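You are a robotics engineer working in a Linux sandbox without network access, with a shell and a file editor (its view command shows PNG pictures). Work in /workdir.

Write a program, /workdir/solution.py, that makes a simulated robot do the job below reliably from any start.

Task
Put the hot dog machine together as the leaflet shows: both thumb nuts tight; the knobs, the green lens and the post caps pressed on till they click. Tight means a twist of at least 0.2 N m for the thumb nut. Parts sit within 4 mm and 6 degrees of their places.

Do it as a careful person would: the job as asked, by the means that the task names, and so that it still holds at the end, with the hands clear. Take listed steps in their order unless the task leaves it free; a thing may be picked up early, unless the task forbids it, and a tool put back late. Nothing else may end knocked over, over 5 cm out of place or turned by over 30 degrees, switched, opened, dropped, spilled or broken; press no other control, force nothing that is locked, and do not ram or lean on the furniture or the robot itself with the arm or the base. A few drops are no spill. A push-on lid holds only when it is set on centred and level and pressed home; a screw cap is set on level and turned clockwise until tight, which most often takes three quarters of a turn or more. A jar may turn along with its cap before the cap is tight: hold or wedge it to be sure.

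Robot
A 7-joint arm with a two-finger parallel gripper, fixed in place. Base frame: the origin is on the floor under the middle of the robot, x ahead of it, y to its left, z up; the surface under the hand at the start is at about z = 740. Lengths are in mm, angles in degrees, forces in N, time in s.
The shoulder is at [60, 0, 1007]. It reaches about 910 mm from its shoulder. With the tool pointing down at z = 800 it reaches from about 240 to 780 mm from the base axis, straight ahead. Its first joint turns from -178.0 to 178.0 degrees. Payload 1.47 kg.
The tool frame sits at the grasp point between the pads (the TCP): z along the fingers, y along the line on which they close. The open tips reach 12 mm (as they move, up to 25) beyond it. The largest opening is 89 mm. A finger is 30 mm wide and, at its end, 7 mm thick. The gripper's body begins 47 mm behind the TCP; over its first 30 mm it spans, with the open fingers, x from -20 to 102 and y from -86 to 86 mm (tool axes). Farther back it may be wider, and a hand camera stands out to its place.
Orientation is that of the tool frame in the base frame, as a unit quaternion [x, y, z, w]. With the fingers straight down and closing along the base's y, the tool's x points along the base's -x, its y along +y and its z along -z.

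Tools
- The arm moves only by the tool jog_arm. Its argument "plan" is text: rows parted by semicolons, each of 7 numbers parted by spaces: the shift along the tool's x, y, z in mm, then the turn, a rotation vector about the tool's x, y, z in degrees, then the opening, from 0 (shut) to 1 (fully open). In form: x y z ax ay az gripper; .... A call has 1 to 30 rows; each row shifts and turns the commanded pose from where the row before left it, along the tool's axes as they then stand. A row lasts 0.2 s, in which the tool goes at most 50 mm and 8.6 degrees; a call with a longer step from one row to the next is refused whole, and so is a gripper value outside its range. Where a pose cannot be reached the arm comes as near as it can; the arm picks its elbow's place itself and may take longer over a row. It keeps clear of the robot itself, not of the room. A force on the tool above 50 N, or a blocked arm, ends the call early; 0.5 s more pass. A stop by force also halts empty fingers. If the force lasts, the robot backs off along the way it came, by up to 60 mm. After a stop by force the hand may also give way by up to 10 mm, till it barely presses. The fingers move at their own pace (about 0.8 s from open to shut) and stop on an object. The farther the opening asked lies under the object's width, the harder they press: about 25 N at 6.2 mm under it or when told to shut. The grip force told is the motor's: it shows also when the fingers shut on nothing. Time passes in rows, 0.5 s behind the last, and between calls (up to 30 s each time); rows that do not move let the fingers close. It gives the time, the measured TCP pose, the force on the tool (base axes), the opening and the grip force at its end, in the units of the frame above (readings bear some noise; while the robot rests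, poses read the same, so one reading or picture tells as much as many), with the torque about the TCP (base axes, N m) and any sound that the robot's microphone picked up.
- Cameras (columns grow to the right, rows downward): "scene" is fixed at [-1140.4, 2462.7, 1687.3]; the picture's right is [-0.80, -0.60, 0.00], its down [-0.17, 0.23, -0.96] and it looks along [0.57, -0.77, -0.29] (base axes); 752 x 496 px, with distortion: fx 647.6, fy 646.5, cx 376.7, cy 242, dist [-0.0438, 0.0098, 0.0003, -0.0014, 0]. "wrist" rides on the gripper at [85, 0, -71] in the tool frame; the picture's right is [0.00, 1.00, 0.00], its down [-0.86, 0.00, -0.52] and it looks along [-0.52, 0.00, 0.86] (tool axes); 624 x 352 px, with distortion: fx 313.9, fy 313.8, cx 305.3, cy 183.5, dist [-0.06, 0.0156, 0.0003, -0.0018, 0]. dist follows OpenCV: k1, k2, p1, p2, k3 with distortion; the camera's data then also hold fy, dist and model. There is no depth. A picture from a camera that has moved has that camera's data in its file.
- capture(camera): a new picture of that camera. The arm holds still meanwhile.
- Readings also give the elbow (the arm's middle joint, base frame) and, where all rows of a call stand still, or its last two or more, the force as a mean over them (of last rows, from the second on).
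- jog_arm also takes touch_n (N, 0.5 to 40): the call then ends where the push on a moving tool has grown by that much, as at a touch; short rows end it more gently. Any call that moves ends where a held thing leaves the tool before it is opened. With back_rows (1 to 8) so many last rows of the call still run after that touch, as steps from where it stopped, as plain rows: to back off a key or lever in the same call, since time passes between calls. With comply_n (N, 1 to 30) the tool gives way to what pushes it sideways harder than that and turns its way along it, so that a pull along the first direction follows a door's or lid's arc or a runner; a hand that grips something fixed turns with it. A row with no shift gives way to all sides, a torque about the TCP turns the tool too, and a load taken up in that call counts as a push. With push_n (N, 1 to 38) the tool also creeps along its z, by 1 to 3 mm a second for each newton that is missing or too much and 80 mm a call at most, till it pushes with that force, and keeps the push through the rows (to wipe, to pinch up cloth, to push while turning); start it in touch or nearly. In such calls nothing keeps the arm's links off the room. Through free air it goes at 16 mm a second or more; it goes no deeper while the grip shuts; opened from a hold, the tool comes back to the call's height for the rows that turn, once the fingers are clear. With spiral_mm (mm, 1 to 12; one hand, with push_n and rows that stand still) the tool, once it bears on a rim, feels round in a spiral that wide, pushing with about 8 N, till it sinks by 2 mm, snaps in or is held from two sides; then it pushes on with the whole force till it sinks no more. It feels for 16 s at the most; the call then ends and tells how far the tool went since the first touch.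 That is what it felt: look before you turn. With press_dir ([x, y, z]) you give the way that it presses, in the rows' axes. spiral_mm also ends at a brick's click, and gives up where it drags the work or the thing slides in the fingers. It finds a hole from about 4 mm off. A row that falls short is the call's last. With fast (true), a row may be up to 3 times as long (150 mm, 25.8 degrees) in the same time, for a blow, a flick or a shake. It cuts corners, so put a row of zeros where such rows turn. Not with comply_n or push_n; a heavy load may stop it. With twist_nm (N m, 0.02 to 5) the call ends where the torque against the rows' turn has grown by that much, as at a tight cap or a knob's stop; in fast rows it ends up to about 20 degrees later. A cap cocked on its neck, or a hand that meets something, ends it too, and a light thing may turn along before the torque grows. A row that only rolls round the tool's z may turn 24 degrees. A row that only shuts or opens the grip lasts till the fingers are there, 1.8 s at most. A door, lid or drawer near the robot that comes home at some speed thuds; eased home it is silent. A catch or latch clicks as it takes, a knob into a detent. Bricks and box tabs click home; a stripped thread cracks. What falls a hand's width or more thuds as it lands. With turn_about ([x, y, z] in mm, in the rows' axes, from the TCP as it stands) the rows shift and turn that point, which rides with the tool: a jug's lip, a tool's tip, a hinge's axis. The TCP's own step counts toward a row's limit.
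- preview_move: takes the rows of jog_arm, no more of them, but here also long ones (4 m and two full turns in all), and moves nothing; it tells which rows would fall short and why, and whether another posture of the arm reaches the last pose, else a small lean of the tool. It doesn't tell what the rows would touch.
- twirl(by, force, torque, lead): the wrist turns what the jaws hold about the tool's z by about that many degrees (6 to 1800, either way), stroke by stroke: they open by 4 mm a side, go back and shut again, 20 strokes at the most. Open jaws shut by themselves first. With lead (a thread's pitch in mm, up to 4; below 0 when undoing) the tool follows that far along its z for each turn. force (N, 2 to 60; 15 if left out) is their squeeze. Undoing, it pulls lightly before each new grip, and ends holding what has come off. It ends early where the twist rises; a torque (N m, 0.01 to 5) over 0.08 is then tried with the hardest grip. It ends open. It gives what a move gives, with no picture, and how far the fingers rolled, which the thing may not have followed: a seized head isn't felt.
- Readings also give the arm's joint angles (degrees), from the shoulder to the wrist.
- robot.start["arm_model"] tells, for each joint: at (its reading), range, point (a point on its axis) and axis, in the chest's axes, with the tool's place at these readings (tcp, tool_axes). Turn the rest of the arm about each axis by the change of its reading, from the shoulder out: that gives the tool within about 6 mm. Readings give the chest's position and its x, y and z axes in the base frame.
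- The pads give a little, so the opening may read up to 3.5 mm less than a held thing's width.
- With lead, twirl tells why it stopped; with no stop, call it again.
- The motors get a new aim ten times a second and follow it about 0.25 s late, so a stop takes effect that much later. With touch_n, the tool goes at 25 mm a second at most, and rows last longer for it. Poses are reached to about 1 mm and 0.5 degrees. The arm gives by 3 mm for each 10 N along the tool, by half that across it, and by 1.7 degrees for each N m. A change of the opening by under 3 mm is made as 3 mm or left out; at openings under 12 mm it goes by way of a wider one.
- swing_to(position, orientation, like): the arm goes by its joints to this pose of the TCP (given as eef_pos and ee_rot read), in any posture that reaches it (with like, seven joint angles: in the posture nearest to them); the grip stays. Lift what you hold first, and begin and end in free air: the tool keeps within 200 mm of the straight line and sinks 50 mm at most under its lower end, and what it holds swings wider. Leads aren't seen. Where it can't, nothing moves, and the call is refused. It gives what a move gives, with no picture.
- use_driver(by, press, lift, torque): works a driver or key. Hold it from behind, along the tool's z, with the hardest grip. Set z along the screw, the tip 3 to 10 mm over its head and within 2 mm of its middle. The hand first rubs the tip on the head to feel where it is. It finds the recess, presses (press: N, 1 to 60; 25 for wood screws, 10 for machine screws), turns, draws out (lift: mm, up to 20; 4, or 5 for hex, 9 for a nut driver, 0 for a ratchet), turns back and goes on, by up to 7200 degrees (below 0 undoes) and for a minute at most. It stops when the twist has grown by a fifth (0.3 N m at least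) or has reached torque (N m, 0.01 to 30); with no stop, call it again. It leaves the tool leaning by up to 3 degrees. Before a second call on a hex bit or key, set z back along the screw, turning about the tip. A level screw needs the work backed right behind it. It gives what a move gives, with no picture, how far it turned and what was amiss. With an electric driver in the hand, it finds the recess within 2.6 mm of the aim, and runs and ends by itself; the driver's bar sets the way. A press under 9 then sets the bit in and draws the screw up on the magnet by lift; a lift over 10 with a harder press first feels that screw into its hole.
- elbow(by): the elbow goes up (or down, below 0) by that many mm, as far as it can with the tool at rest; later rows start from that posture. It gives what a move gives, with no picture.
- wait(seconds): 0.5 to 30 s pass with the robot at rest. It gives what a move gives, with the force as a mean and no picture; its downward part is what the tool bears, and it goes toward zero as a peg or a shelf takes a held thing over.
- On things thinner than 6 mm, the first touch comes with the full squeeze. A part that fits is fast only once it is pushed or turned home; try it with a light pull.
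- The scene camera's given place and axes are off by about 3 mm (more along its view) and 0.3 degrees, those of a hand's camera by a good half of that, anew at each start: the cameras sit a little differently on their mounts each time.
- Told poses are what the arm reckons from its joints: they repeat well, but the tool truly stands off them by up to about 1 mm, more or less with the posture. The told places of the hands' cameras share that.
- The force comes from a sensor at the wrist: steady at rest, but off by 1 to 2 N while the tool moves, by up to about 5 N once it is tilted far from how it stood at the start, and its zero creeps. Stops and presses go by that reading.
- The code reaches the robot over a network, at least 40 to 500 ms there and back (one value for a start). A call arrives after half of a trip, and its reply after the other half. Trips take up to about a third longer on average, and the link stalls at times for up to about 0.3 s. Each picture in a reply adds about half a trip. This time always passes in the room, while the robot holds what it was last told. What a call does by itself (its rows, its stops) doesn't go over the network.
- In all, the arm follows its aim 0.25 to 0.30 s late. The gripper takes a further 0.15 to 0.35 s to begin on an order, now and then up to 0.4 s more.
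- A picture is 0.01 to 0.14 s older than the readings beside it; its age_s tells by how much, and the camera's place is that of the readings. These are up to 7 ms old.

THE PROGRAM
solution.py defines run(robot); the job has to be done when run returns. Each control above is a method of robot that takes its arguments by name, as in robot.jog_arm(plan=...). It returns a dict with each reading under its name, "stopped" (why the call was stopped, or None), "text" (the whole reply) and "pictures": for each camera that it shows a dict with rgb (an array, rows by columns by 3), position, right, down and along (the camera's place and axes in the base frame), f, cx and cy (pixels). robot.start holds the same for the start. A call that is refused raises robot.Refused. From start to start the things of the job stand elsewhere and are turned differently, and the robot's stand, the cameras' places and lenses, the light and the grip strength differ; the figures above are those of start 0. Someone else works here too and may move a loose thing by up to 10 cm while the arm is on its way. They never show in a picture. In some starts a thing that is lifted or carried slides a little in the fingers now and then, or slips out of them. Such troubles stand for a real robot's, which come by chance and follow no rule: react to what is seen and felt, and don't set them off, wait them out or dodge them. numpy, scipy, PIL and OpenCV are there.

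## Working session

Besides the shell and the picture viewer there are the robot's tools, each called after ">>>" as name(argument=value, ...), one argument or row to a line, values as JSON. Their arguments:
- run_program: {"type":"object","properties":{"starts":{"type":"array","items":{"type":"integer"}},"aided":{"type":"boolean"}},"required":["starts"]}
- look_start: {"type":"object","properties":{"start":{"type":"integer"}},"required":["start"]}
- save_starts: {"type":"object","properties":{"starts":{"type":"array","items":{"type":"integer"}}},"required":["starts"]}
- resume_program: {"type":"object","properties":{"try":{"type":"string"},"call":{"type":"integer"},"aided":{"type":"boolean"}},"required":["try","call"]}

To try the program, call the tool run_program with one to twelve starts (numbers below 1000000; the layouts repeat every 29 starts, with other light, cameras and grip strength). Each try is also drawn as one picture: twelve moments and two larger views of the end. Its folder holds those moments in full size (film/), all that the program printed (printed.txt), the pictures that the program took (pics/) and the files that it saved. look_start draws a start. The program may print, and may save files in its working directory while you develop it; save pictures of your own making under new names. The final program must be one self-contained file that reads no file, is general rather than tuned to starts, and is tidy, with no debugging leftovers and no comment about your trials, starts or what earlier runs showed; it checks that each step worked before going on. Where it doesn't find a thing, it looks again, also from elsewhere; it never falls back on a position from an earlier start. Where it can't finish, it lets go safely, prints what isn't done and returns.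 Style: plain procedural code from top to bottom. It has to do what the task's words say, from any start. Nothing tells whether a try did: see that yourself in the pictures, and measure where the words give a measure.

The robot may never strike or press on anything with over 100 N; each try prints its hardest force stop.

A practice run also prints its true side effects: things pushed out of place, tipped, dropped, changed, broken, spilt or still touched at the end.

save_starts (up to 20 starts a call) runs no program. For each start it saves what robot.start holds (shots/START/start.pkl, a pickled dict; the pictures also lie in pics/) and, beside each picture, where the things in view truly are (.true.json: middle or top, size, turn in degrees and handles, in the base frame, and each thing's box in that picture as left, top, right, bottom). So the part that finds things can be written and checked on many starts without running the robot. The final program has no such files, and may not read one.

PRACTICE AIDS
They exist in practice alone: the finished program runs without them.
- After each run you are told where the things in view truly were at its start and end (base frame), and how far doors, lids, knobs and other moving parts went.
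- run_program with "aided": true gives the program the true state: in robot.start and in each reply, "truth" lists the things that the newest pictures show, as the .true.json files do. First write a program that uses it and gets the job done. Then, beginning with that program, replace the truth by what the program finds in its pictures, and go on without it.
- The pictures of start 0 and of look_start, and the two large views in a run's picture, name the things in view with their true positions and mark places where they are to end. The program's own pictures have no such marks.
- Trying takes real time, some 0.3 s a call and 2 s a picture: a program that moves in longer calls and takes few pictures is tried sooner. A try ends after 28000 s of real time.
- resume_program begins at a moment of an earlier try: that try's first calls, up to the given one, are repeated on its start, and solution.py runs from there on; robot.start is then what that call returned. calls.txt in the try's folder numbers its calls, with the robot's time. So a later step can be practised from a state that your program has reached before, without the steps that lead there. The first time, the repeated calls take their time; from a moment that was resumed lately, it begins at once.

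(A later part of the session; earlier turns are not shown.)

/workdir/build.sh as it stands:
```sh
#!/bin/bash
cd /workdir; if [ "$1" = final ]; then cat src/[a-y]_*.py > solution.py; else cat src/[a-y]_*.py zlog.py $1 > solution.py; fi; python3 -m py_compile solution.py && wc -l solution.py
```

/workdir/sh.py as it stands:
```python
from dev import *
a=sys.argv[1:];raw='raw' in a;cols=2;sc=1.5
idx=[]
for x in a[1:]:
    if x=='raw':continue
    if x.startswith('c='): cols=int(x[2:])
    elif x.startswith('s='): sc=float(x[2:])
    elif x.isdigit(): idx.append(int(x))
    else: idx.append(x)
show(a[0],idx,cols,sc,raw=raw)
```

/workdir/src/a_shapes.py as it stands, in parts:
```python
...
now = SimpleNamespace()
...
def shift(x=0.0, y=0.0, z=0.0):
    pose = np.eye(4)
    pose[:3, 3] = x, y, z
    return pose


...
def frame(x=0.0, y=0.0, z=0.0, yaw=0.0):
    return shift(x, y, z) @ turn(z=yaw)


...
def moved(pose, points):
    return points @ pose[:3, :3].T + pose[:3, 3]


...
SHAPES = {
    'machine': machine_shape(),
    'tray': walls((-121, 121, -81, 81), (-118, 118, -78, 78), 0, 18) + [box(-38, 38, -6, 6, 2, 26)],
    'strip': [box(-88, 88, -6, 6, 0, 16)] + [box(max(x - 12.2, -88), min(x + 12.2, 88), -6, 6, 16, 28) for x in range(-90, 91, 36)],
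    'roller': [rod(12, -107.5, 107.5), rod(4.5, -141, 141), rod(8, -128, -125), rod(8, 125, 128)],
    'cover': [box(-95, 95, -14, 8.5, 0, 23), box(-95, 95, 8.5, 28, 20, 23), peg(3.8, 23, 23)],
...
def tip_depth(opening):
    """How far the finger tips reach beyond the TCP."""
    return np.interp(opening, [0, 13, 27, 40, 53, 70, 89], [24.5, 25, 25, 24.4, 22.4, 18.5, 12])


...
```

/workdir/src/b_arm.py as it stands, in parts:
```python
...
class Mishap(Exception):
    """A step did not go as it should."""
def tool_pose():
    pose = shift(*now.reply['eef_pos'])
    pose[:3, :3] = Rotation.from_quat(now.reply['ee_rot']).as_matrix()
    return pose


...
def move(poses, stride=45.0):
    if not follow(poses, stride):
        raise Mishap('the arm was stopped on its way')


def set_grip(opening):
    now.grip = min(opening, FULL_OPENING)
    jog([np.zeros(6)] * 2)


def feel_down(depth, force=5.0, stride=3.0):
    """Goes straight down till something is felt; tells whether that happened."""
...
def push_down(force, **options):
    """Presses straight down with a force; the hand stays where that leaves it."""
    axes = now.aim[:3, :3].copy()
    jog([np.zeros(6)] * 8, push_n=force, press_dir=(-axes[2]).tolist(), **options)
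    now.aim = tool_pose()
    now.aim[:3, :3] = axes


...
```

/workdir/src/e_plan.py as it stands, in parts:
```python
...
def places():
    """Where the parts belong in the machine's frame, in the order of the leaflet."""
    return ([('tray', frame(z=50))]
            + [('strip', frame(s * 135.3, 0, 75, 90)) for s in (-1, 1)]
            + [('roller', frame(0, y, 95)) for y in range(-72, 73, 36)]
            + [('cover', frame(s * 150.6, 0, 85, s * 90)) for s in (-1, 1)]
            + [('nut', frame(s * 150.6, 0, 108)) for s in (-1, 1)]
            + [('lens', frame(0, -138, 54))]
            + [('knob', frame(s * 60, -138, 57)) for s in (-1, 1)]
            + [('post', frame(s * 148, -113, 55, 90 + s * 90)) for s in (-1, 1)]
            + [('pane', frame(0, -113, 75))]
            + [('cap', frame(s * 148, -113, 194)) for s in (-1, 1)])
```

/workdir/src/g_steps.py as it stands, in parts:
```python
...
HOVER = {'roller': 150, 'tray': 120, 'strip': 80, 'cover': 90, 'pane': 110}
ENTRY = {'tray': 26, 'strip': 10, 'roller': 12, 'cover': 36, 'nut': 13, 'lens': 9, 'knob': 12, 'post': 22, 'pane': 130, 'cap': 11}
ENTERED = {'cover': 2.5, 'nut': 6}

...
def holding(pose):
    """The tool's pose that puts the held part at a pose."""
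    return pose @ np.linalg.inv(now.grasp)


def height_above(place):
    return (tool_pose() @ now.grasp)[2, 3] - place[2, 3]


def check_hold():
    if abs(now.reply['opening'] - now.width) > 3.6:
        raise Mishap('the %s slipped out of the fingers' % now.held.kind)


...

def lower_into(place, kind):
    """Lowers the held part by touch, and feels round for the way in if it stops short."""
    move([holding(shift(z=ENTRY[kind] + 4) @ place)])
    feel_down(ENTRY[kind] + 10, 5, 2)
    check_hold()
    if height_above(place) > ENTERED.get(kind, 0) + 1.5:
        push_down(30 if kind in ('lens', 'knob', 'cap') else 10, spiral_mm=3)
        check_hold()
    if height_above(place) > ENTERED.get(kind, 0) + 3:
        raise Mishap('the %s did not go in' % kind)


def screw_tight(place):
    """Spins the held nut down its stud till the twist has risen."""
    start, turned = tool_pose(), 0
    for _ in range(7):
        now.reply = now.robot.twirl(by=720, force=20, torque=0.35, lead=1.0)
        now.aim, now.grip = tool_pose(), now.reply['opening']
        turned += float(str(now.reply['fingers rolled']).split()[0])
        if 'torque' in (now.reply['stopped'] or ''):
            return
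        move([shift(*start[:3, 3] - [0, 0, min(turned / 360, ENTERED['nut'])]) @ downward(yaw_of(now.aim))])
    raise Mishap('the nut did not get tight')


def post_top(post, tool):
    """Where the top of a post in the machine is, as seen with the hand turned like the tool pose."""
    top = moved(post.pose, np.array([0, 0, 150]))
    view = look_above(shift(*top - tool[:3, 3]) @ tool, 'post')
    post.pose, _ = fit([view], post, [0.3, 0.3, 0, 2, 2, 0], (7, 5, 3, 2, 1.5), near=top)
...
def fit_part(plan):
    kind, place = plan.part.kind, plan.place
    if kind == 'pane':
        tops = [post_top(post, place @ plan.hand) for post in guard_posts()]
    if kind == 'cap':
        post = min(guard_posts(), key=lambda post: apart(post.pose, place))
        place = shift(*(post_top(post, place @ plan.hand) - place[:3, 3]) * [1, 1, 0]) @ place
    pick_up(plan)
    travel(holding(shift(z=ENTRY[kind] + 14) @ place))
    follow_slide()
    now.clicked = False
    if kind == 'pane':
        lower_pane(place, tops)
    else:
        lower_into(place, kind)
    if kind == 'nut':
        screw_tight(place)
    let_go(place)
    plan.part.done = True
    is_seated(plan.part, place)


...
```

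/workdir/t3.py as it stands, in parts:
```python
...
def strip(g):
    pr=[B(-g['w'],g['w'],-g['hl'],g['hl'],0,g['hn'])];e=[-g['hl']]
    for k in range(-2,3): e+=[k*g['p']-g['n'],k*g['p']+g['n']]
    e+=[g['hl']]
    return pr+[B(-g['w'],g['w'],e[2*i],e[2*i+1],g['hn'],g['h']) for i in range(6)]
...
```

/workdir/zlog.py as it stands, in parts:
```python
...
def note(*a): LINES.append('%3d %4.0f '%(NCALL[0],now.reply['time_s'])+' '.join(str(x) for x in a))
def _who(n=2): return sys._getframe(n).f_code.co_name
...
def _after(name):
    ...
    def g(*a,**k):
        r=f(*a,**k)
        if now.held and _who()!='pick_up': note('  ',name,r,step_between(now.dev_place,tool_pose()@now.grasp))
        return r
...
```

```bash
cd /workdir && sed 's/stopped in row/row/; s/the force on the tool changed by as much as was asked; the commanded pos*/TOUCH/' runs/015_start4/notes.txt | cut -c1-250 | head -150
```

```text
221  442 == cover at [ 351. -507.  740.] cost 26.8 open 58 roll -109 -25 lean 0 0 fit_part
226  455   fit refit cover v0 [-0.4 -0.6  0.   0.   0.   0. ] q0.87
230  462   fit refit cover v1 [ 0.2  0.1  0.   0.   0.  -0. ] q1.00
233  467   held 41.9
236  476   fit follow_slide cover v2 [ 0.8  1.2 -0.7 -0.   0.1 -0. ] q0.92
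236  476   fit follow_slide cover v3 [ 1.  -0.7 -0.7  0.   0.1 -0. ] q0.88
238  477    . jog_arm {'touch_n': 5} row 22: TOUCH  {} F [-0.9, -0.2, 1.7] M [-0.01, -0.05, 0.01] open 41.9
238  482    feel_down True [-0.6  0.5  2.8  0.2 -0.3 -0.1]
244  491   fit is_seated cover v4 [-0.6 -1.1 -0.4  0.3 -0.2 -0.1] q0.97
244  491 == cover at [ 396. -414.  740.] cost 26.2 open 58 roll 44 15 lean 0 0 fit_part
248  500   fit refit cover v5 [-0.4 -0.4  0.   0.   0.   0. ] q1.00
252  506   fit refit cover v6 [-0.3 -0.1  0.   0.   0.  -0. ] q1.00
255  511   held 41.9
257  515   fit follow_slide cover v7 [-0.6  0.9 -0.5 -0.  -0.1 -0. ] q0.81
257  515   fit follow_slide cover v8 [-1.   1.1 -0.6  0.   0.  -0. ] q0.82
259  516    . jog_arm {'touch_n': 5} row 22: TOUCH  {} F [-0.5, -0.5, 1.8] M [0.07, -0.06, -0.01] open 41.9
259  522    feel_down True [ 0.2 -0.8  2.3 -0.1 -0.  -0.1]
265  530   fit is_seated cover v9 [-0.1  0.6 -0.3 -0.4 -0.1 -0.1] q0.97
265  530 == nut at [ 394. -576.  740.] cost 23.3 open 42 roll -0 5 lean 0 0 fit_part
269  540   fit refit nut v10 [0.3 0.5 0.  0.  0.  0. ] q0.62
273  547   fit refit nut v11 [-0.7  0.4  0.   0.   0.   0. ] q0.56
276  552   held 25.1
279  562   fit follow_slide nut v12 [-1.7  0.9 -1.3  0.  -0.2  0. ] q0.66
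279  562   fit follow_slide nut v13 [ 0.1  1.5 -2.8  0.   0.3 -0. ] q0.62
281  564    . jog_arm {'touch_n': 5} row 6: TOUCH  {} F [-0.3, -0.5, 0.3] M [0.01, -0.03, 0.01] open 25.1
281  566    feel_down True [ 0.3 -0.1 11.4  0.  -0.1 -0.2]
282  566    . jog_arm {'push_n': 10, 'spiral_mm': 3} row 8: it sank and bears again, or is held from two sides; the commanded pose i  {'the tool went since the first touch': [0.1, -0.4, -2.4]} F [-0.5, -0.2, 0.7] M [0.01, -0.17, 0.01] open 25.1
282  576    push_down None [ 1.2 -0.8  3.3  0.9 -1.7 -1. ]
283  576    . twirl {'by': 720}   {'fingers rolled': 720.0, 'strokes': 6} F [-0.9, -0.2, 0.7] M [0.03, -0.11, 0.02] open 38.4
285  628    . twirl {'by': 720}   {'fingers rolled': 720.0, 'strokes': 6} F [-0.8, -0.2, 0.9] M [0.02, -0.1, 0.02] open 38.4
287  681    . twirl {'by': 720}   {'fingers rolled': 720.0, 'strokes': 6} F [0.1, -0.5, 0.8] M [0.09, 0.03, 0.03] open 38.4
289  734    . twirl {'by': 720} the twist at the wrist rose to the torque asked for  {'fingers rolled': 296.0, 'strokes': 4} F [-0.3, -0.6, 0.8] M [0.08, -0.02, 0.04] open 38.4
289  764    screw_tight None [  -0.6   -1.9   -3.7    0.1   -0.1 -116.8]
295  772   fit is_seated nut v14 [ 0.5  0.8 -1.4 -1.3  0.7 -0. ] q0.87
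295  772 == nut at [ 792. -397.  740.] cost 38.7 open 42 roll -2 -17 lean 32 32 do_step
298  781   fit refit nut v15 [-0.8  0.1  0.   0.   0.   0. ] q0.68
302  787   fit refit nut v16 [0.6 0.  0.  0.  0.  0. ] q0.57
305  791   held 26.0
307  796    . jog_arm {'touch_n': 3} row 7: TOUCH  {} F [-0.5, -1.4, 0.9] M [0.2, -0.03, 0.12] open 26.0
307  798    feel_down True [ 0.3 -0.   0.  -0.1  0.2 -0.1]
309  801 == nut at [ 331. -276.  740.] cost 23.3 open 42 roll 4 1 lean 0 0 fit_part
313  810   fit refit nut v18 [ 0.1  0.5  0.   0.  -0.  -0. ] q0.74
317  815   fit refit nut v19 [-0.4  0.1  0.   0.  -0.  -0. ] q0.79
320  819   held 25.1
322  822   fit follow_slide nut v20 [-0.9  1.1 -0.6 -0.  -0.4 -0. ] q0.71
322  822   fit follow_slide nut v21 [-1.   0.7 -1.1 -0.   0.1 -0. ] q0.61
324  824    . jog_arm {'touch_n': 5} row 4: TOUCH  {} F [-1.2, -0.9, 0.2] M [0.09, -0.05, 0.03] open 25.1
324  826    feel_down True [ 0.1 -0.1 12.2  0.1 -0.   0. ]
325  826    . jog_arm {'push_n': 10, 'spiral_mm': 3} row 8: it sank and bears again, or is held from two sides; the commanded pose i  {'the tool went since the first touch': [-1.2, -0.1, -5.9]} F [-0.8, -1.2, 0.7] M [0.11, -0.1, 0.02] open 25.1
325  829    push_down None [-0.6 -1.5  5.4 -0.1  0.1 -0.1]
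326  829    . twirl {'by': 720}   {'fingers rolled': 720.0, 'strokes': 6} F [-0.9, -0.8, 0.3] M [0.1, -0.11, 0.03] open 38.4
328  881    . twirl {'by': 720}   {'fingers rolled': 720.0, 'strokes': 6} F [-0.2, -0.6, 0.8] M [0.07, -0.02, 0.02] open 38.4
330  935    . twirl {'by': 720}   {'fingers rolled': 720.0, 'strokes': 6} F [-0.7, -0.6, 0.4] M [0.07, -0.1, 0.03] open 38.4
332  988    . twirl {'by': 720} the twist at the wrist rose to the torque asked for  {'fingers rolled': 176.0, 'strokes': 4} F [-0.7, -0.6, 0.3] M [0.07, -0.09, 0.03] open 38.8
332 1016    screw_tight None [ 1.4 -1.4 -0.7  0.1 -0.   3.7]
338 1024   fit is_seated nut v22 [-0.6 -0.2 -1.2  0.1 -0.6  0. ] q0.91
338 1024 == lens at [747. 143. 740.] cost 24.2 open 32 roll -12 7 lean 0 0 fit_part
342 1032   fit refit lens v23 [-0.2 -0.1  0.   0.   0.   0. ] q0.70
346 1040   fit refit lens v24 [-0.1 -0.2  0.   0.   0.   0. ] q0.46
349 1044   held 16.1
351 1049   fit follow_slide lens v25 [ 0.9  0.2 -1.8  0.   0.   0. ] q0.40
351 1049   fit follow_slide lens v26 [-0.3  1.4 -0.9  0.   0.5  0. ] q0.33
353 1051    . jog_arm {'touch_n': 5} row 5: TOUCH  {} F [-0.4, -1.1, 0.5] M [0.11, -0.05, 0.03] open 16.1
353 1053    feel_down True [-0.  -0.2  7.9 -0.  -0.2  0. ]
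354 1053    . jog_arm {'push_n': 30, 'spiral_mm': 3} row 8: it sank and bears again, or is held from two sides; the commanded pose i  {'the tool went since the first touch': [0.7, -0.4, -10.0], 'heard': 'snap'} F [-0.9, -0.7, 0.1] M [0.04, -0.09, 0.0
354 1056    push_down None [ 0.6 -1.2 -2.8  0.   0.   0.1]
359 1062   fit is_seated lens v27 [-0.1  0.1 -2.4 -0.2  0.4  0. ] q0.88
359 1062 == knob at [ 565. -316.  740.] cost 22.9 open 50 roll 2 -6 lean 0 0 fit_part
363 1071   fit refit knob v28 [-0.8  0.2  0.   0.   0.   0. ] q0.55
367 1076   fit refit knob v29 [-0.2  0.4  0.   0.   0.   0. ] q0.49
370 1082   held 33.5
372 1087   fit follow_slide knob v30 [ 0.7  1.   1.  -0.  -4.1 -0. ] q0.59
372 1087   fit follow_slide knob v31 [ 0.9  1.   0.1  0.  -3.8  0. ] q0.55
374 1089    . jog_arm {'touch_n': 5} row 4: TOUCH  {} F [-0.7, -0.8, 0.6] M [0.09, -0.08, 0.03] open 33.5
374 1090    feel_down True [ 0.3  0.2 11.6  0.2  0.1  0.1]
375 1090    . jog_arm {'push_n': 30, 'spiral_mm': 3} row 8: it sank and bears again, or is held from two sides; the commanded pose i  {'the tool went since the first touch': [-0.3, -1.1, -6.7]} F [0.2, -0.2, 0.4] M [0.1, -0.17, 0.02] open 32.9
375 1094    push_down None [ 0.7 -1.4  4.4 -0.2 -0.9  0. ]
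375 1094 !! MISHAP the knob did not go in tool [324.  76. 830.] open 32.9
379 1103    . jog_arm {'touch_n': 3} row 7: TOUCH  {} F [-0.9, -0.4, 0.9] M [0.07, -0.12, 0.04] open 32.9
379 1105    feel_down True [ 167.7 -429.6  -54.8    0.1   -0.7  -40.4]
381 1108 == knob at [ 565. -316.  740.] cost 22.9 open 50 roll 2 -6 lean 0 0 fit_part
385 1113   fit refit knob v32 [-0.6  2.7  0.   0.   0.   0. ] q0.29
389 1118   fit refit knob v33 [-0.9  1.1  0.   0.   0.   0. ] q0.52
392 1123   held 32.9
394 1128   fit follow_slide knob v34 [ 0.4  1.1  0.9 -0.  -4.1 -0. ] q0.57
394 1128   fit follow_slide knob v35 [ 0.4  0.8 -0.2 -0.  -3.9 -0. ] q0.62
396 1130    . jog_arm {'touch_n': 5} row 6: TOUCH  {} F [-0.7, -0.9, 0.3] M [0.08, -0.06, 0.05] open 32.9
396 1132    feel_down True [-0.2  0.  11.1  0.1  0.  -0.3]
397 1132    . jog_arm {'push_n': 30, 'spiral_mm': 3} row 8: it sank and bears again, or is held from two sides; the commanded pose i  {'the tool went since the first touch': [0.2, -0.7, -16.5], 'heard': 'snap'} F [0.6, 0.7, 2.1] M [-0.02, 0.03, 0.03]
397 1136    push_down None [ 0.3 -1.2 -5.7 -0.  -0.3  0. ]
402 1142   fit is_seated knob v36 [-1.4  0.2 -2.4 -0.1 -1.1  0. ] q0.54
402 1142 == knob at [ 572. -468.  740.] cost 22.9 open 50 roll -3 5 lean 0 0 fit_part
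406 1153   fit refit knob v37 [-0.7  0.7  0.   0.   0.   0. ] q0.58
410 1158   fit refit knob v38 [-0.3 -0.   0.   0.   0.   0. ] q0.48
413 1164   held 34.1
415 1169   fit follow_slide knob v39 [-0.7  0.8 -0.6  0.   0.1  0. ] q0.49
415 1169   fit follow_slide knob v40 [ 0.5  1.   0.5 -0.  -3.8 -0. ] q0.63
417 1171    . jog_arm {'touch_n': 5} row 5: TOUCH  {} F [-0.7, -0.9, 0.7] M [0.08, -0.06, 0.02] open 34.1
417 1172    feel_down True [ 0.5 -0.7 11.4 -0.3 -0.1  0.1]
418 1172    . jog_arm {'push_n': 30, 'spiral_mm': 3} row 8: it sank and bears again, or is held from two sides; the commanded pose i  {'the tool went since the first touch': [-0.1, -0.7, -15.9], 'heard': 'snap'} F [-0.5, -1.7, 0.7] M [0.06, -0.29, 0.
418 1176    push_down None [ 1.2 -1.1 -4.7  0.  -1.3  0.2]
424 1184   fit is_seated knob v41 [-1.6 -0.  -2.4  0.  -0.5  0. ] q0.58
424 1184 == post at [ 611. -192.  748.] cost 24.3 open 34 roll 107 -123 lean 0 0 fit_part
428 1194   fit refit post v42 [ 0.7  0.1  0.  -0.  -0.2  0. ] q0.82
432 1200   fit refit post v43 [-2.3 -0.2 -0.  -0.1  0.7  0. ] q0.87
435 1205   held 17.7
438 1213   fit follow_slide post v44 [ 0.6 -0.3 -0.5 -0.  -0.5 -0. ] q0.67
438 1213   fit follow_slide post v45 [-3.4 -0.1 -1.8  0.  -0.8  0. ] q0.80
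440 1215    . jog_arm {'touch_n': 5} row 16: TOUCH  {} F [-0.9, -0.9, 0.3] M [0.12, -0.07, 0.03] open 17.7
440 1219    feel_down True [-1.   0.6 -1.2 -0.2  0.  -0.1]
446 1227   fit is_seated post v46 [-0.3 -0.3 -1.4 -0.1  0.  -0.1] q0.93
446 1227 == post at [625. 181. 748.] cost 24.2 open 34 roll -110 111 lean 0 0 fit_part
450 1234   fit refit post v47 [ 2.   0.3  0.  -0.  -0.7  0. ] q0.80
454 1240   fit refit post v48 [-2.1  0.3  0.   0.1  0.8 -0. ] q0.84
457 1244   held 17.7
460 1252   fit follow_slide post v49 [ 0.9  0.1 -3.1 -0.  -2.3 -0. ] q0.76
460 1252   fit follow_slide post v50 [ 0.5 -0.2 -0.4  0.  -0.5 -0. ] q0.86
462 1254    . jog_arm {'touch_n': 5} row 15: TOUCH  {} F [-1.0, -1.1, 0.8] M [0.18, -0.06, 0.03] open 17.7
462 1258    feel_down True [-0.6 -0.8  2.8 -0.1 -0.  -0.1]
463 1258    . jog_arm {'push_n': 10, 'spiral_mm': 3}   {'the tool went since the first touch': [-0.5, 2.8, -1.4]} F [-1.8, -0.7, 7.8] M [0.13, 0.11, 0.07] open 17.7
463 1275    push_down None [ 1.5 -0.3  1.4 -0.1  0.1 -1. ]
469 1283   fit is_seated post v51 [-0.2  0.1 -1.   0.  -0.  -0. ] q0.91
473 1290   fit post_top post v52 [ 0.  -0.1  0.   0.1  0.1  0. ] q0.88
477 1297   fit post_top post v53 [-0.  -0.   0.  -0.   0.3  0. ] q0.93
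477 1297 == pane at [619.  -5. 748.] cost 23.6 open 20 roll 88 82 lean 0 0 fit_part
481 1306   fit refit pane v54 [0.1 0.2 0.  0.2 0.  0.1] q0.75
485 1312   fit refit pane v55 [ 0.  -0.   0.  -0.1 -0.  -0.1] q0.73
488 1317   held 4.0
490 1321   fit follow_slide pane v56 [-0.   0.  -0.6 -0.   0.9 -0. ] q0.84
490 1321   fit follow_slide pane v57 [-0.1 -0.2 -2.2  0.   1.8  0. ] q0.95
492 1323    . jog_arm {'touch_n': 6} row 7: TOUCH  {} F [-0.6, -0.7, -0.4] M [-0.04, -0.04, 0.02] open 4.0
492 1325    feel_down True [  0.4   4.8 136.    0.1   0.2   0.3]
513 1353    . jog_arm {'touch_n': 6} row 3: TOUCH  {} F [-1.0, -0.3, 0.3] M [0.05, -0.09, 0.03] open 4.0
513 1354    feel_down True [-0.2 -0.3  6.1  0.1  0.1  0.2]
513 1354 !! MISHAP the pane stuck in the grooves tool [344.  16. 935.] open 4.0
517 1364    . jog_arm {'touch_n': 3} row 7: TOUCH  {} F [-0.8, -0.9, 0.3] M [-0.01, -0.05, -0.01] open 4.0
517 1366    feel_down True [  -0.1 -276.4  -67.     0.2    0.     2.4]
523 1378   fit post_top post v58 [ 0.   0.   0.  -0.1  0.1  0. ] q0.82
527 1385   fit post_top post v59 [-0.   0.1 -0.  -0.1  0.  -0. ] q0.93
527 1385 == pane at [619.  -5. 748.] cost 23.6 open 20 roll 88 82 lean 0 0 fit_part
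531 1393   fit refit pane v60 [-0.1  1.  -0.   0.2  0.   0.1] q1.00
535 1400   fit refit pane v61 [ 0.   0.4  0.   0.2 -0.  -0.1] q0.93
538 1404   held 4.0
540 1409   fit follow_slide pane v62 [-0.   0.2 -0.6 -0.   1.2  0. ] q0.88
540 1409   fit follow_slide pane v63 [ 0.  -0.1  0.5 -0.   0.   0. ] q0.90
542 1410    . jog_arm {'touch_n': 6} row 11: TOUCH  {} F [-0.9, -0.5, 0.4] M [0.14, -0.08, 0.03] open 4.0
542 1413    feel_down True [  0.5   3.6 129.9   0.   -0.1  -0.1]
561 1439    . jog_arm {'touch_n': 6} row 3: TOUCH  {} F [0.4, 0.6, -0.5] M [0.09, -0.02, 0.08] open 4.0
561 1440    feel_down True [ 1.4  0.2  6.6  0.   0.  -0.3]
561 1440 !! MISHAP the pane stuck in the grooves tool [344.  16. 930.] open 4.0
```

```bash
cd /workdir && sed 's/stopped in row/row/; s/the force on the tool changed by as much as was asked; the commanded pos*/TOUCH/' runs/015_start4/notes.txt | cut -c1-200 | tail -n +150 | grep -E "feel_down|MISHAP|touch_n"; grep -l pane runs/0*/printed.txt; for f in runs/01[123]*/printed.txt; do echo $f; grep -i -A12 "pane" $f | tail -n 16 | cut -c1-200; done
```

```text
561 1440 !! MISHAP the pane stuck in the grooves tool [344.  16. 930.] open 4.0
565 1450    . jog_arm {'touch_n': 3} row 7: TOUCH  {} F [-0.5, -0.7, -0.7] M [0.1, -0.05, 0.02] open 4.0
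565 1452    feel_down True [   1.9 -274.5  -66.7    0.6    0.1    2.5]
590 1496    . jog_arm {'touch_n': 6} row 10: TOUCH  {} F [-0.5, -0.9, 0.4] M [0.11, -0.01, 0.03] open 4.0
590 1499    feel_down True [  0.5   4.5 130.    0.1  -0.    0. ]
622 1539    . jog_arm {'touch_n': 6} row 3: TOUCH  {} F [-0.5, 0.7, 0.5] M [0.04, -0.09, 0.03] open 4.0
622 1540    feel_down True [ 1.4  0.   6.  -0.1 -0.  -0.3]
622 1540 !! MISHAP the pane stuck in the grooves tool [344.  16. 929.] open 4.0
626 1550    . jog_arm {'touch_n': 3} row 7: TOUCH  {} F [-0.6, -1.0, 0.7] M [0.23, -0.09, 0.03] open 4.0
626 1552    feel_down True [   2.5 -275.   -67.     0.4   -0.1    2.2]
651 1596    . jog_arm {'touch_n': 6} row 10: TOUCH  {} F [-0.5, -0.1, 0.2] M [0.01, -0.01, 0.03] open 4.0
651 1599    feel_down True [ -0.3   4.5 130.2   0.2   0.    0.1]
667 1621    . jog_arm {'touch_n': 6} row 3: TOUCH  {} F [-1.0, -0.4, 0.5] M [0.0, -0.04, 0.03] open 4.0
667 1623    feel_down True [0.3 0.1 6.1 0.2 0.  0. ]
667 1623 !! MISHAP the pane stuck in the grooves tool [344.  16. 930.] open 4.0
671 1632    . jog_arm {'touch_n': 3} row 7: TOUCH  {} F [-0.5, 0.3, 0.1] M [-0.1, -0.02, 0.04] open 4.0
671 1635    feel_down True [   1.2 -276.3  -67.3    0.1    0.1    2.2]
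696 1679    . jog_arm {'touch_n': 6} row 10: TOUCH  {} F [-0.4, 0.0, 0.4] M [-0.03, 0.0, 0.03] open 4.0
696 1682    feel_down True [  0.7   4.5 130.2  -0.   -0.   -0.1]
712 1704    . jog_arm {'touch_n': 6} row 3: TOUCH  {} F [-0.7, 0.2, 0.6] M [-0.08, -0.01, 0.04] open 4.0
712 1705    feel_down True [ 1.1  0.3  6.   0.2  0.  -0.2]
712 1705 !! MISHAP the pane stuck in the grooves tool [344.  16. 930.] open 4.0
716 1715    . jog_arm {'touch_n': 3} row 7: TOUCH  {} F [0.0, 0.0, 0.2] M [-0.06, 0.0, -0.03] open 4.0
716 1717    feel_down True [   2.  -275.9  -67.2    0.2   -0.1    2.5]
741 1761    . jog_arm {'touch_n': 6} row 11: TOUCH  {} F [-0.5, 0.1, 0.0] M [-0.04, -0.05, 0.05] open 4.0
741 1764    feel_down True [ -0.    4.  129.8  -0.   -0.1   0. ]
762 1792    . jog_arm {'touch_n': 6} row 3: TOUCH  {} F [-0.1, 0.1, 0.0] M [-0.01, 0.06, 0.03] open 4.0
762 1793    feel_down True [ 0.   0.2  6.1 -0.1 -0.1  0. ]
762 1793 !! MISHAP the pane stuck in the grooves tool [343.  14. 930.] open 4.0
766 1803    . jog_arm {'touch_n': 3} row 7: TOUCH  {} F [0.4, 0.1, -1.3] M [-0.03, 0.05, 0.04] open 4.0
766 1805    feel_down True [   2.1 -276.   -66.7    0.2   -0.2    2.4]
791 1848    . jog_arm {'touch_n': 6} row 10: TOUCH  {} F [-0.3, -0.3, -0.2] M [0.08, -0.04, 0.04] open 4.0
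791 1851    feel_down True [ -0.    4.3 129.9  -0.    0.1   0.2]
807 1873    . jog_arm {'touch_n': 6} row 3: TOUCH  {} F [-0.5, 0.4, -0.2] M [-0.08, -0.05, 0.03] open 4.0
807 1874    feel_down True [-0.2  0.1  5.9  0.1 -0.1 -0.1]
807 1874 !! MISHAP the pane stuck in the grooves tool [344.  15. 930.] open 4.0
811 1884    . jog_arm {'touch_n': 3} row 6: TOUCH  {} F [-0.1, 0.2, -1.8] M [-0.05, -0.02, 0.03] open 4.0
811 1886    feel_down True [   1.  -275.9  -66.4    0.1    0.3    2. ]
runs/004_start0/printed.txt
runs/006_start18/printed.txt
runs/011_start2/printed.txt
runs/012_start1/printed.txt
runs/012_start2/printed.txt
runs/015_start4/printed.txt
runs/011_start2/printed.txt
machine [433.18 -53.68 740.  ] -93.88226698082366 0.9257265877287406 [-0.07  0.59 -2.58 -0.25  0.36 -0.25] ['cap', 'cover', 'cover', 'holder', 'knob', 'knob', 'lens', 'machine', 'nut', 'pane', 'post',
== tray cost 5.3 open 28 roll 43 -86 tilt 0
    look [-1.61 -0.23  0.    0.    0.    0.28] q0.54
    at [ 0.24 -0.67  0.46  0.46  0.1   0.03]
    grip t38 F [0.2, -0.4, 0.5] open 12.0 stop  {"joints allow a turn about the tool's z of": [210.0, -180.0]}
    held [ 0.96  0.24  0.38 -0.15 -0.11  0.26] q0.45
    lift t40 F [0.3, -0.2, -3.0] open 12.0 stop  {"joints allow a turn about the tool's z of": [210.0, -180.0]}
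    held [-0.39 -0.81  0.29  0.15 -0.04  0.51] q0.40
    mach [-0.44  0.13 -0.01  0.    0.   -0.17] q0.32
    pre [ 0.04  0.11 29.    0.08  0.08 -0.25]
    touch True [-0.69 -0.18 -0.4  -0.01  0.16 -0.25]
    touch t54 F [0.0, 0.2, -2.8] open 12.0 stop stopped in row 18: the force on the tool changed b {"joints allow a turn about the tool's z of": [140.0, -250.0], 'stopped in row 18': "the force on the
    seen [ 1.23 -0.66  0.45  1.41 -0.04  0.23] q0.47
runs/012_start1/printed.txt
    local [ 0.46  0.35  0.07 -0.    0.    0.01] q0.64
    look [-0.51  0.82  0.    0.    0.   -0.03] q0.90
    grip t108 F [0.0, 0.0, -0.2] open 12.1 stop  {}
--
== pane cost 6.9 open 20 roll -84 -80 tilt 0
    look [ 0.04  0.26  0.   -0.07  0.   -0.39] q0.74
    grip t753 F [-0.9, 0.0, 0.1] open 4.1 stop  {}
    held [-0.01  0.58 -0.77 -0.29  0.31  0.09] q1.00
    held [-0.    0.49  0.81 -0.24 -0.21 -0.07] q1.00
    touch True [ -0.35   0.07 130.    -0.15   0.33   0.1 ]
    pushed [  0.    -0.89 129.61   0.41   0.23  -0.71]
    push t778 F [-0.2, 0.1, 6.1] open 4.1 stop  {'the tool went since the first touch': [-2.3, -0.5, 0.0]}
    let go t780 F [-0.3, -0.1, 0.3] open 10.9 stop  {}
    seen [ 0.03 -2.19  0.03 -0.02  0.01  0.84] q0.67
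cap NO PLAN
cap NO PLAN
runs/012_start2/printed.txt
machine [433.33 -53.54 740.  ] -94.41098143334196 0.8358853553199843 [ 0.43  0.59 -2.27 -0.22  0.19  0.2 ] ['cap', 'cover', 'cover', 'holder', 'knob', 'knob', 'lens', 'machine', 'nut', 'pane', 'post',
== tray cost 7.1 open 28 roll 43 -86 tilt 0
    look [-1.97  0.04  0.    0.    0.   -0.13] q0.55
    grip t62 F [-0.6, 0.7, 1.2] open 12.0 stop  {}
    held [ 0.87  0.08  0.34 -0.58 -0.37 -0.19] q0.36
    held [ 0.69 -0.51 -0.22  0.26 -0.1  -0.02] q0.40
    touch True [-0.19  0.25  0.1  -0.    0.   -0.21]
    let go t74 F [0.3, -0.1, 0.2] open 18.4 stop  {}
    seen [ 1.45 -0.16 -0.91  1.05 -0.47  0.02] q0.45
== strip cost 8.6 open 28 roll 20 -15 tilt 0
    local [ 0.07 -0.06 -0.03  0.    0.   -0.11] q0.78
    look [-0.93  0.19  0.    0.    0.    0.21] q0.95
    grip t95 F [0.2, 0.0, 0.0] open 12.0 stop  {}
runs/013_start1/printed.txt
```

View /workdir/runs/015_start4/film.png

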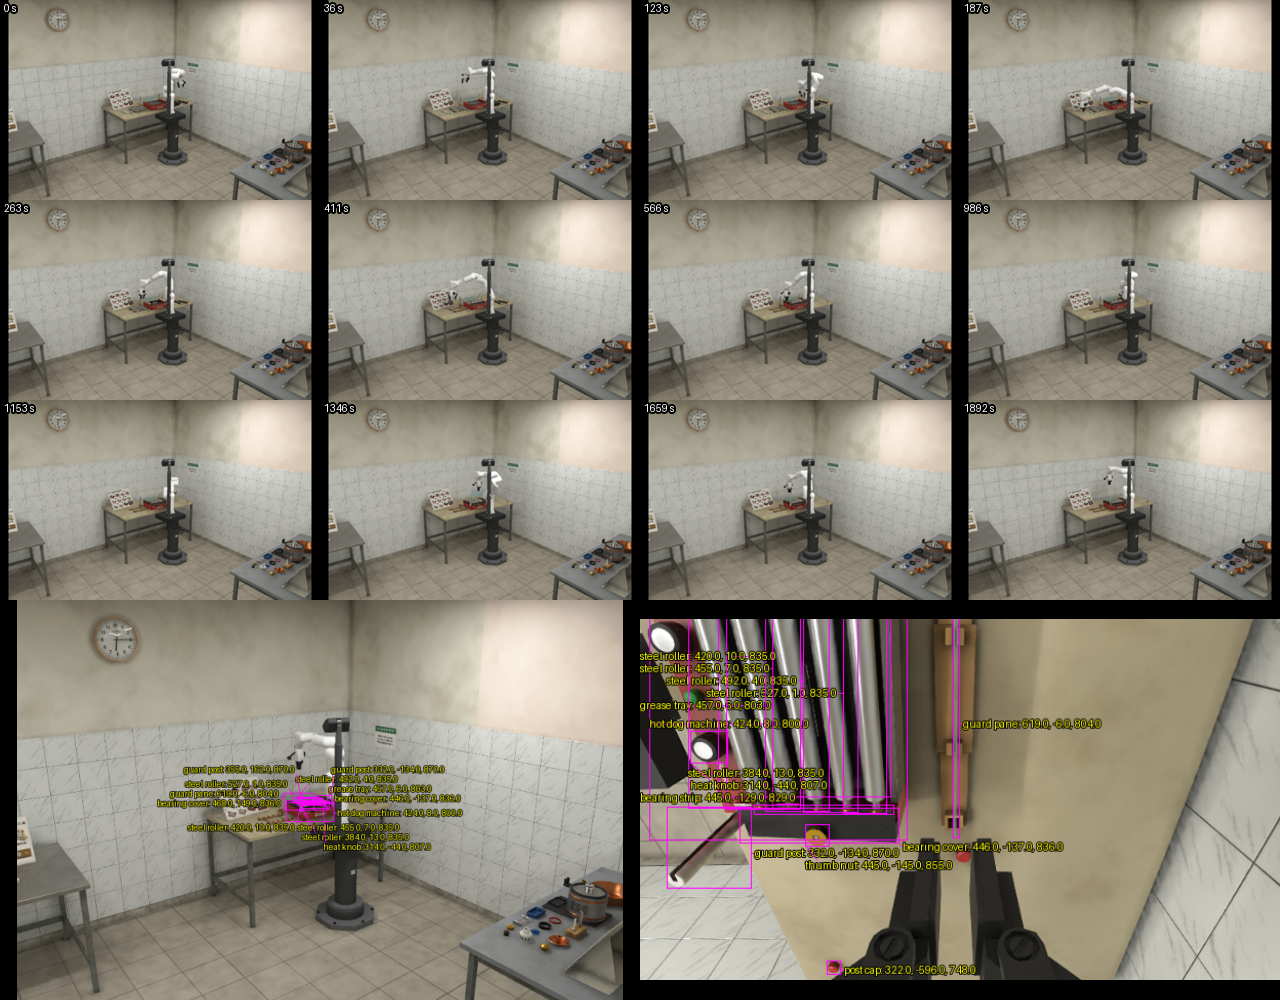

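```bash
cd /workdir && python3 sh.py 015_start4 42 46 52 57 41 27 s=1.5 c=2
```

```text
(no output)
```

View /workdir/tmp/a.png

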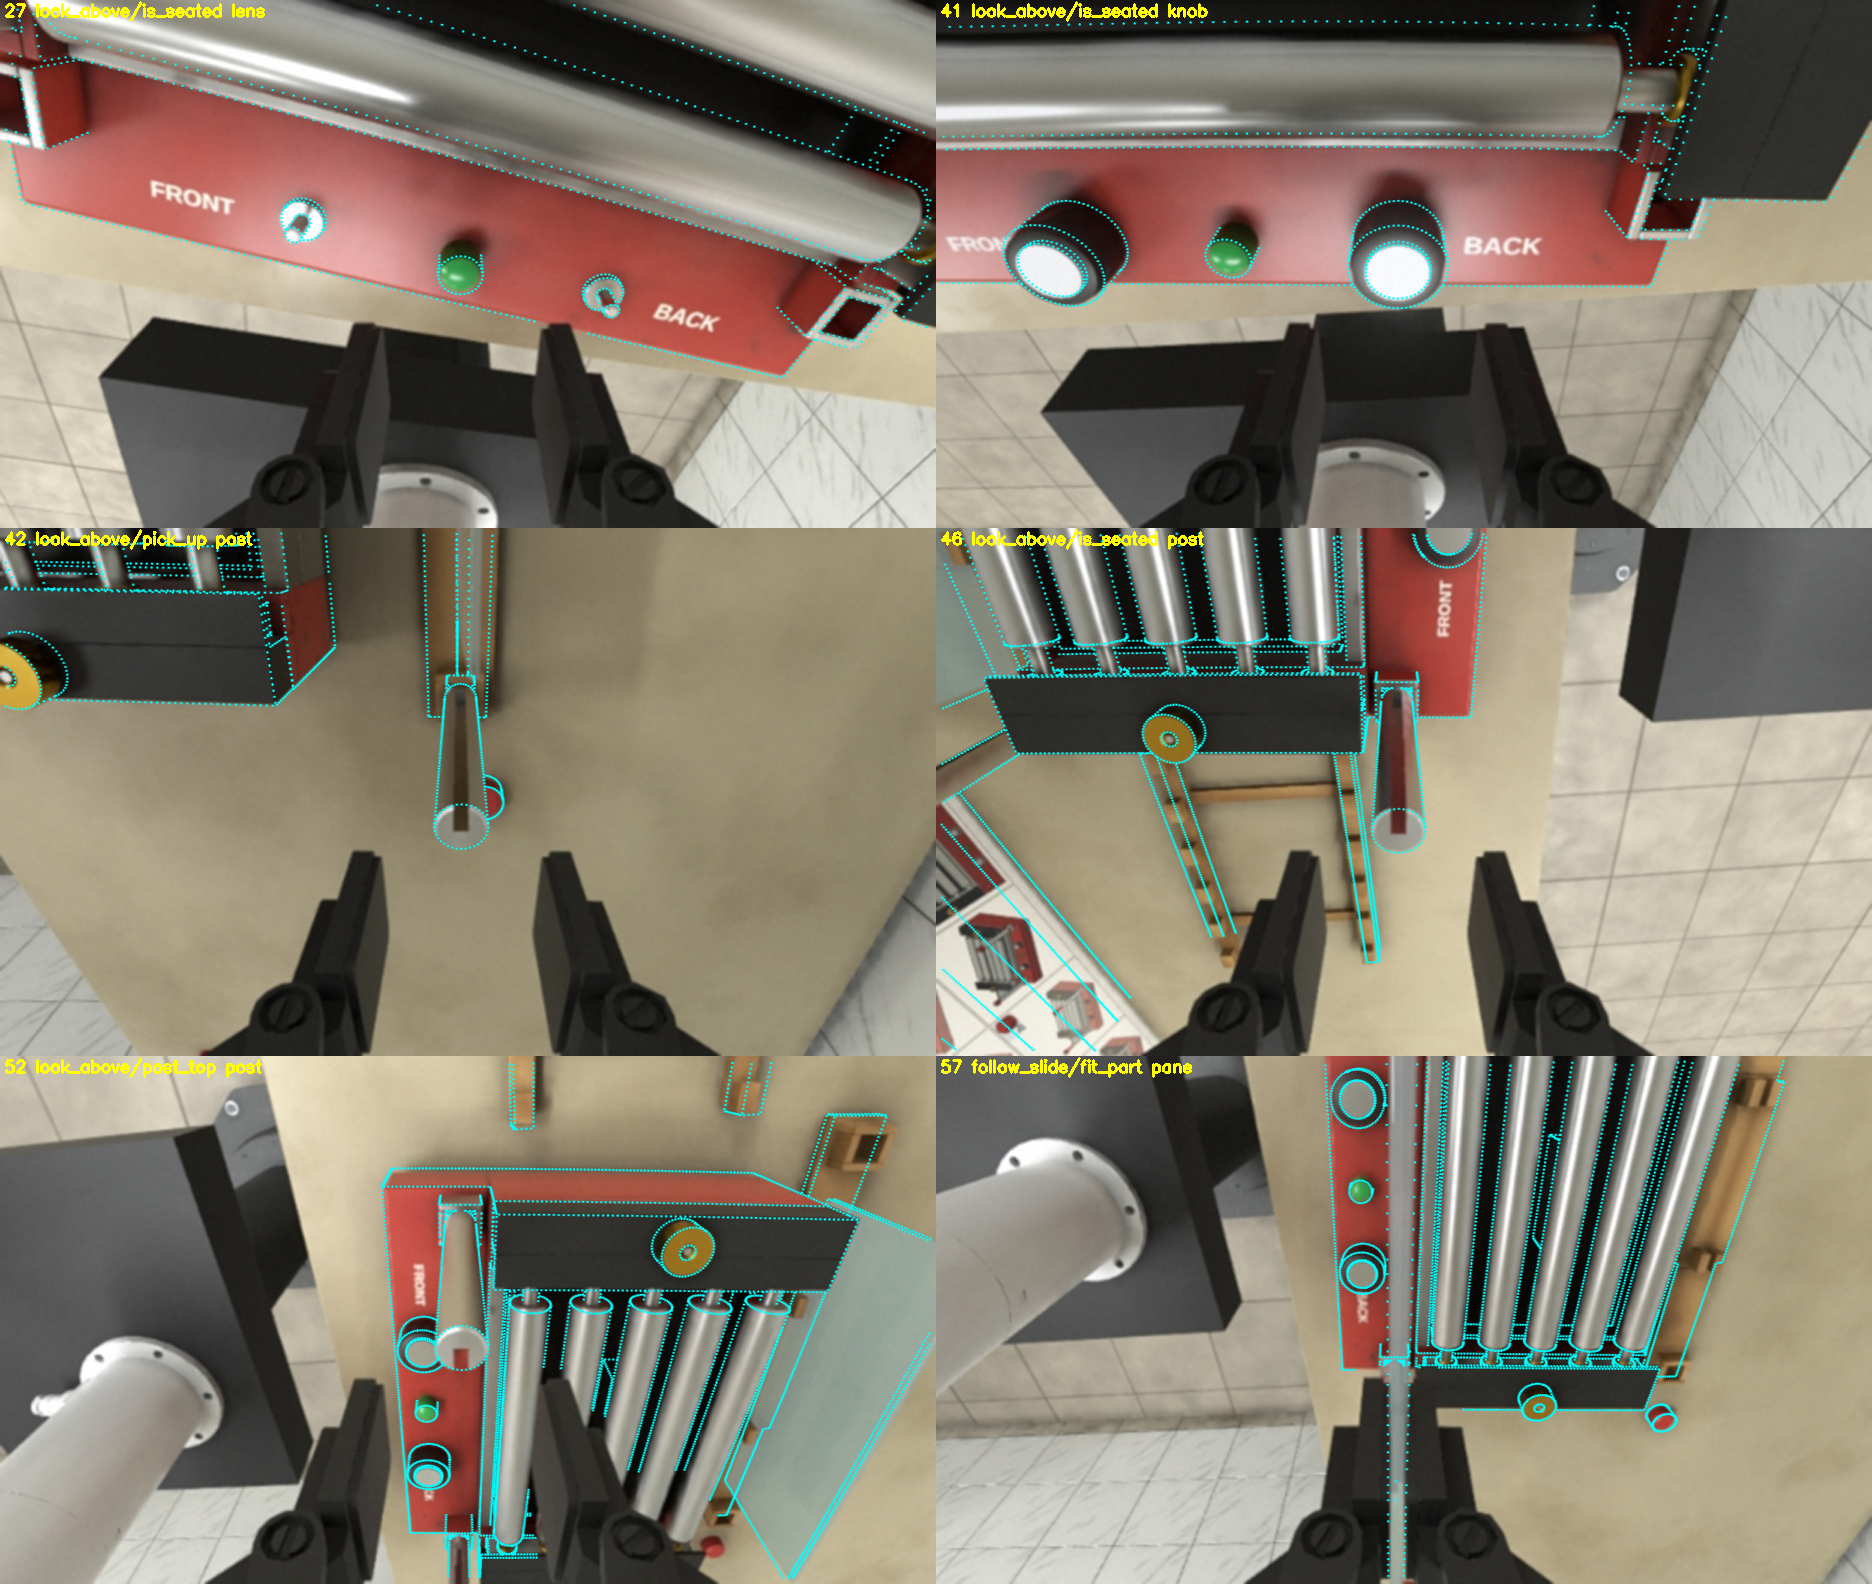

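```bash
cd /workdir && cat > ed.py <<'E'
def sub(f,a,b):
    f=f if f.endswith('.py') else __import__('glob').glob('/workdir/src/%s_*.py'%f)[0]
    s=open(f).read();assert s.count(a)==1,(f,s.count(a),a);open(f,'w').write(s.replace(a,b,1))
def redef(f,name,new):
    """replace a top-level def"""
    import re
    f=f if f.endswith('.py') else __import__('glob').glob('/workdir/src/%s_*.py'%f)[0]
    s=open(f).read();m=re.search(r'^def %s\(.*?(?=^\S|\Z)'%name,s,re.S|re.M);assert m,name
    open(f,'w').write(s[:m.start()]+(new.strip('\n')+'\n\n\n' if new.strip() else '')+s[m.end():])
E
cat > nt.sh <<'E'
#!/bin/bash
# nt.sh RUN [grep pattern]
sed -E 's/stopped in row/row/; s/the force on the tool changed by as much as was asked; the commanded p[a-z]*/TOUCH/; s/it sank and bears again, or is held from two sides; the commanded pose i/SANK/; s/the tool went since the first touch/went/; s/ jog_arm//; s/ \{\} / /; s/  +/ /g' /workdir/runs/$1*/notes.txt | grep -E "${2:-.}" | cut -c1-${3:-190}
E
chmod +x nt.sh; python3 - <<'E'
from ed import *
sub('e',"frame(0, -113, 75)","frame(0, -113, 81)")
sub('g',"'pane': 130","'pane': 124")
sub('g',"ENTERED = {'cover': 2.5, 'nut': 6}","ENTERED = {'cover': 2.5, 'nut': 6, 'knob': 4.2, 'lens': 3, 'cap': 4}\nCLICKING = ('lens', 'knob', 'cap')")
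redef('g','lower_into','''
def lower_into(place, kind):
    """Lowers the held part by touch, and feels round for the way in if it stops short."""
    move([holding(shift(z=ENTRY[kind] + 4) @ place)])
    feel_down(ENTRY[kind] + 10, 5, 2)
    check_hold()
    if height_above(place) > ENTERED.get(kind, 0) + 2:
        push_down(10, spiral_mm=3)
        check_hold()
    if height_above(place) > ENTERED.get(kind, 0) + 3.5:
        raise Mishap('the %s did not go in' % kind)


def press_home(part):
    """Presses on the part's top with the shut fingers till it clicks."""
    top = moved(part.pose, np.array([0, 0, SHAPES[part.kind][-1][2][2]]))
    axes = shift(*-now.aim[:3, 3]) @ now.aim
    lowest = np.array([np.clip(-200 * axes[2, 0], -8, 8), 0, tip_depth(0)])
    press = shift(*top) @ axes @ shift(*-lowest)
    set_grip(0)
    for force in (30, 38):
        move([shift(z=ENTERED[part.kind] + 6) @ press])
        feel_down(ENTERED[part.kind] + 10, 5, 2)
        push_down(force)
        move([shift(z=30) @ press], 15)
        if now.clicked:
            return
    raise Mishap('the %s did not click' % part.kind)
''')
sub('g',"""    plan.part.done = True
""","""    if kind in CLICKING and not now.clicked:
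        press_home(plan.part)
    plan.part.done = True
""")
sub('zlog.py',"        if now.held and _who()!='pick_up'","        if _who()=='press_home': note('  ',name,r,'tip z above top %.1f'%(tool_pose()[2,3]-24.5-now.dev_place[2,3]-SHAPES[now.target.kind][-1][2][2]))\n        if now.held and _who()!='pick_up'")
E
./build.sh
```

```text
1172 solution.py
```

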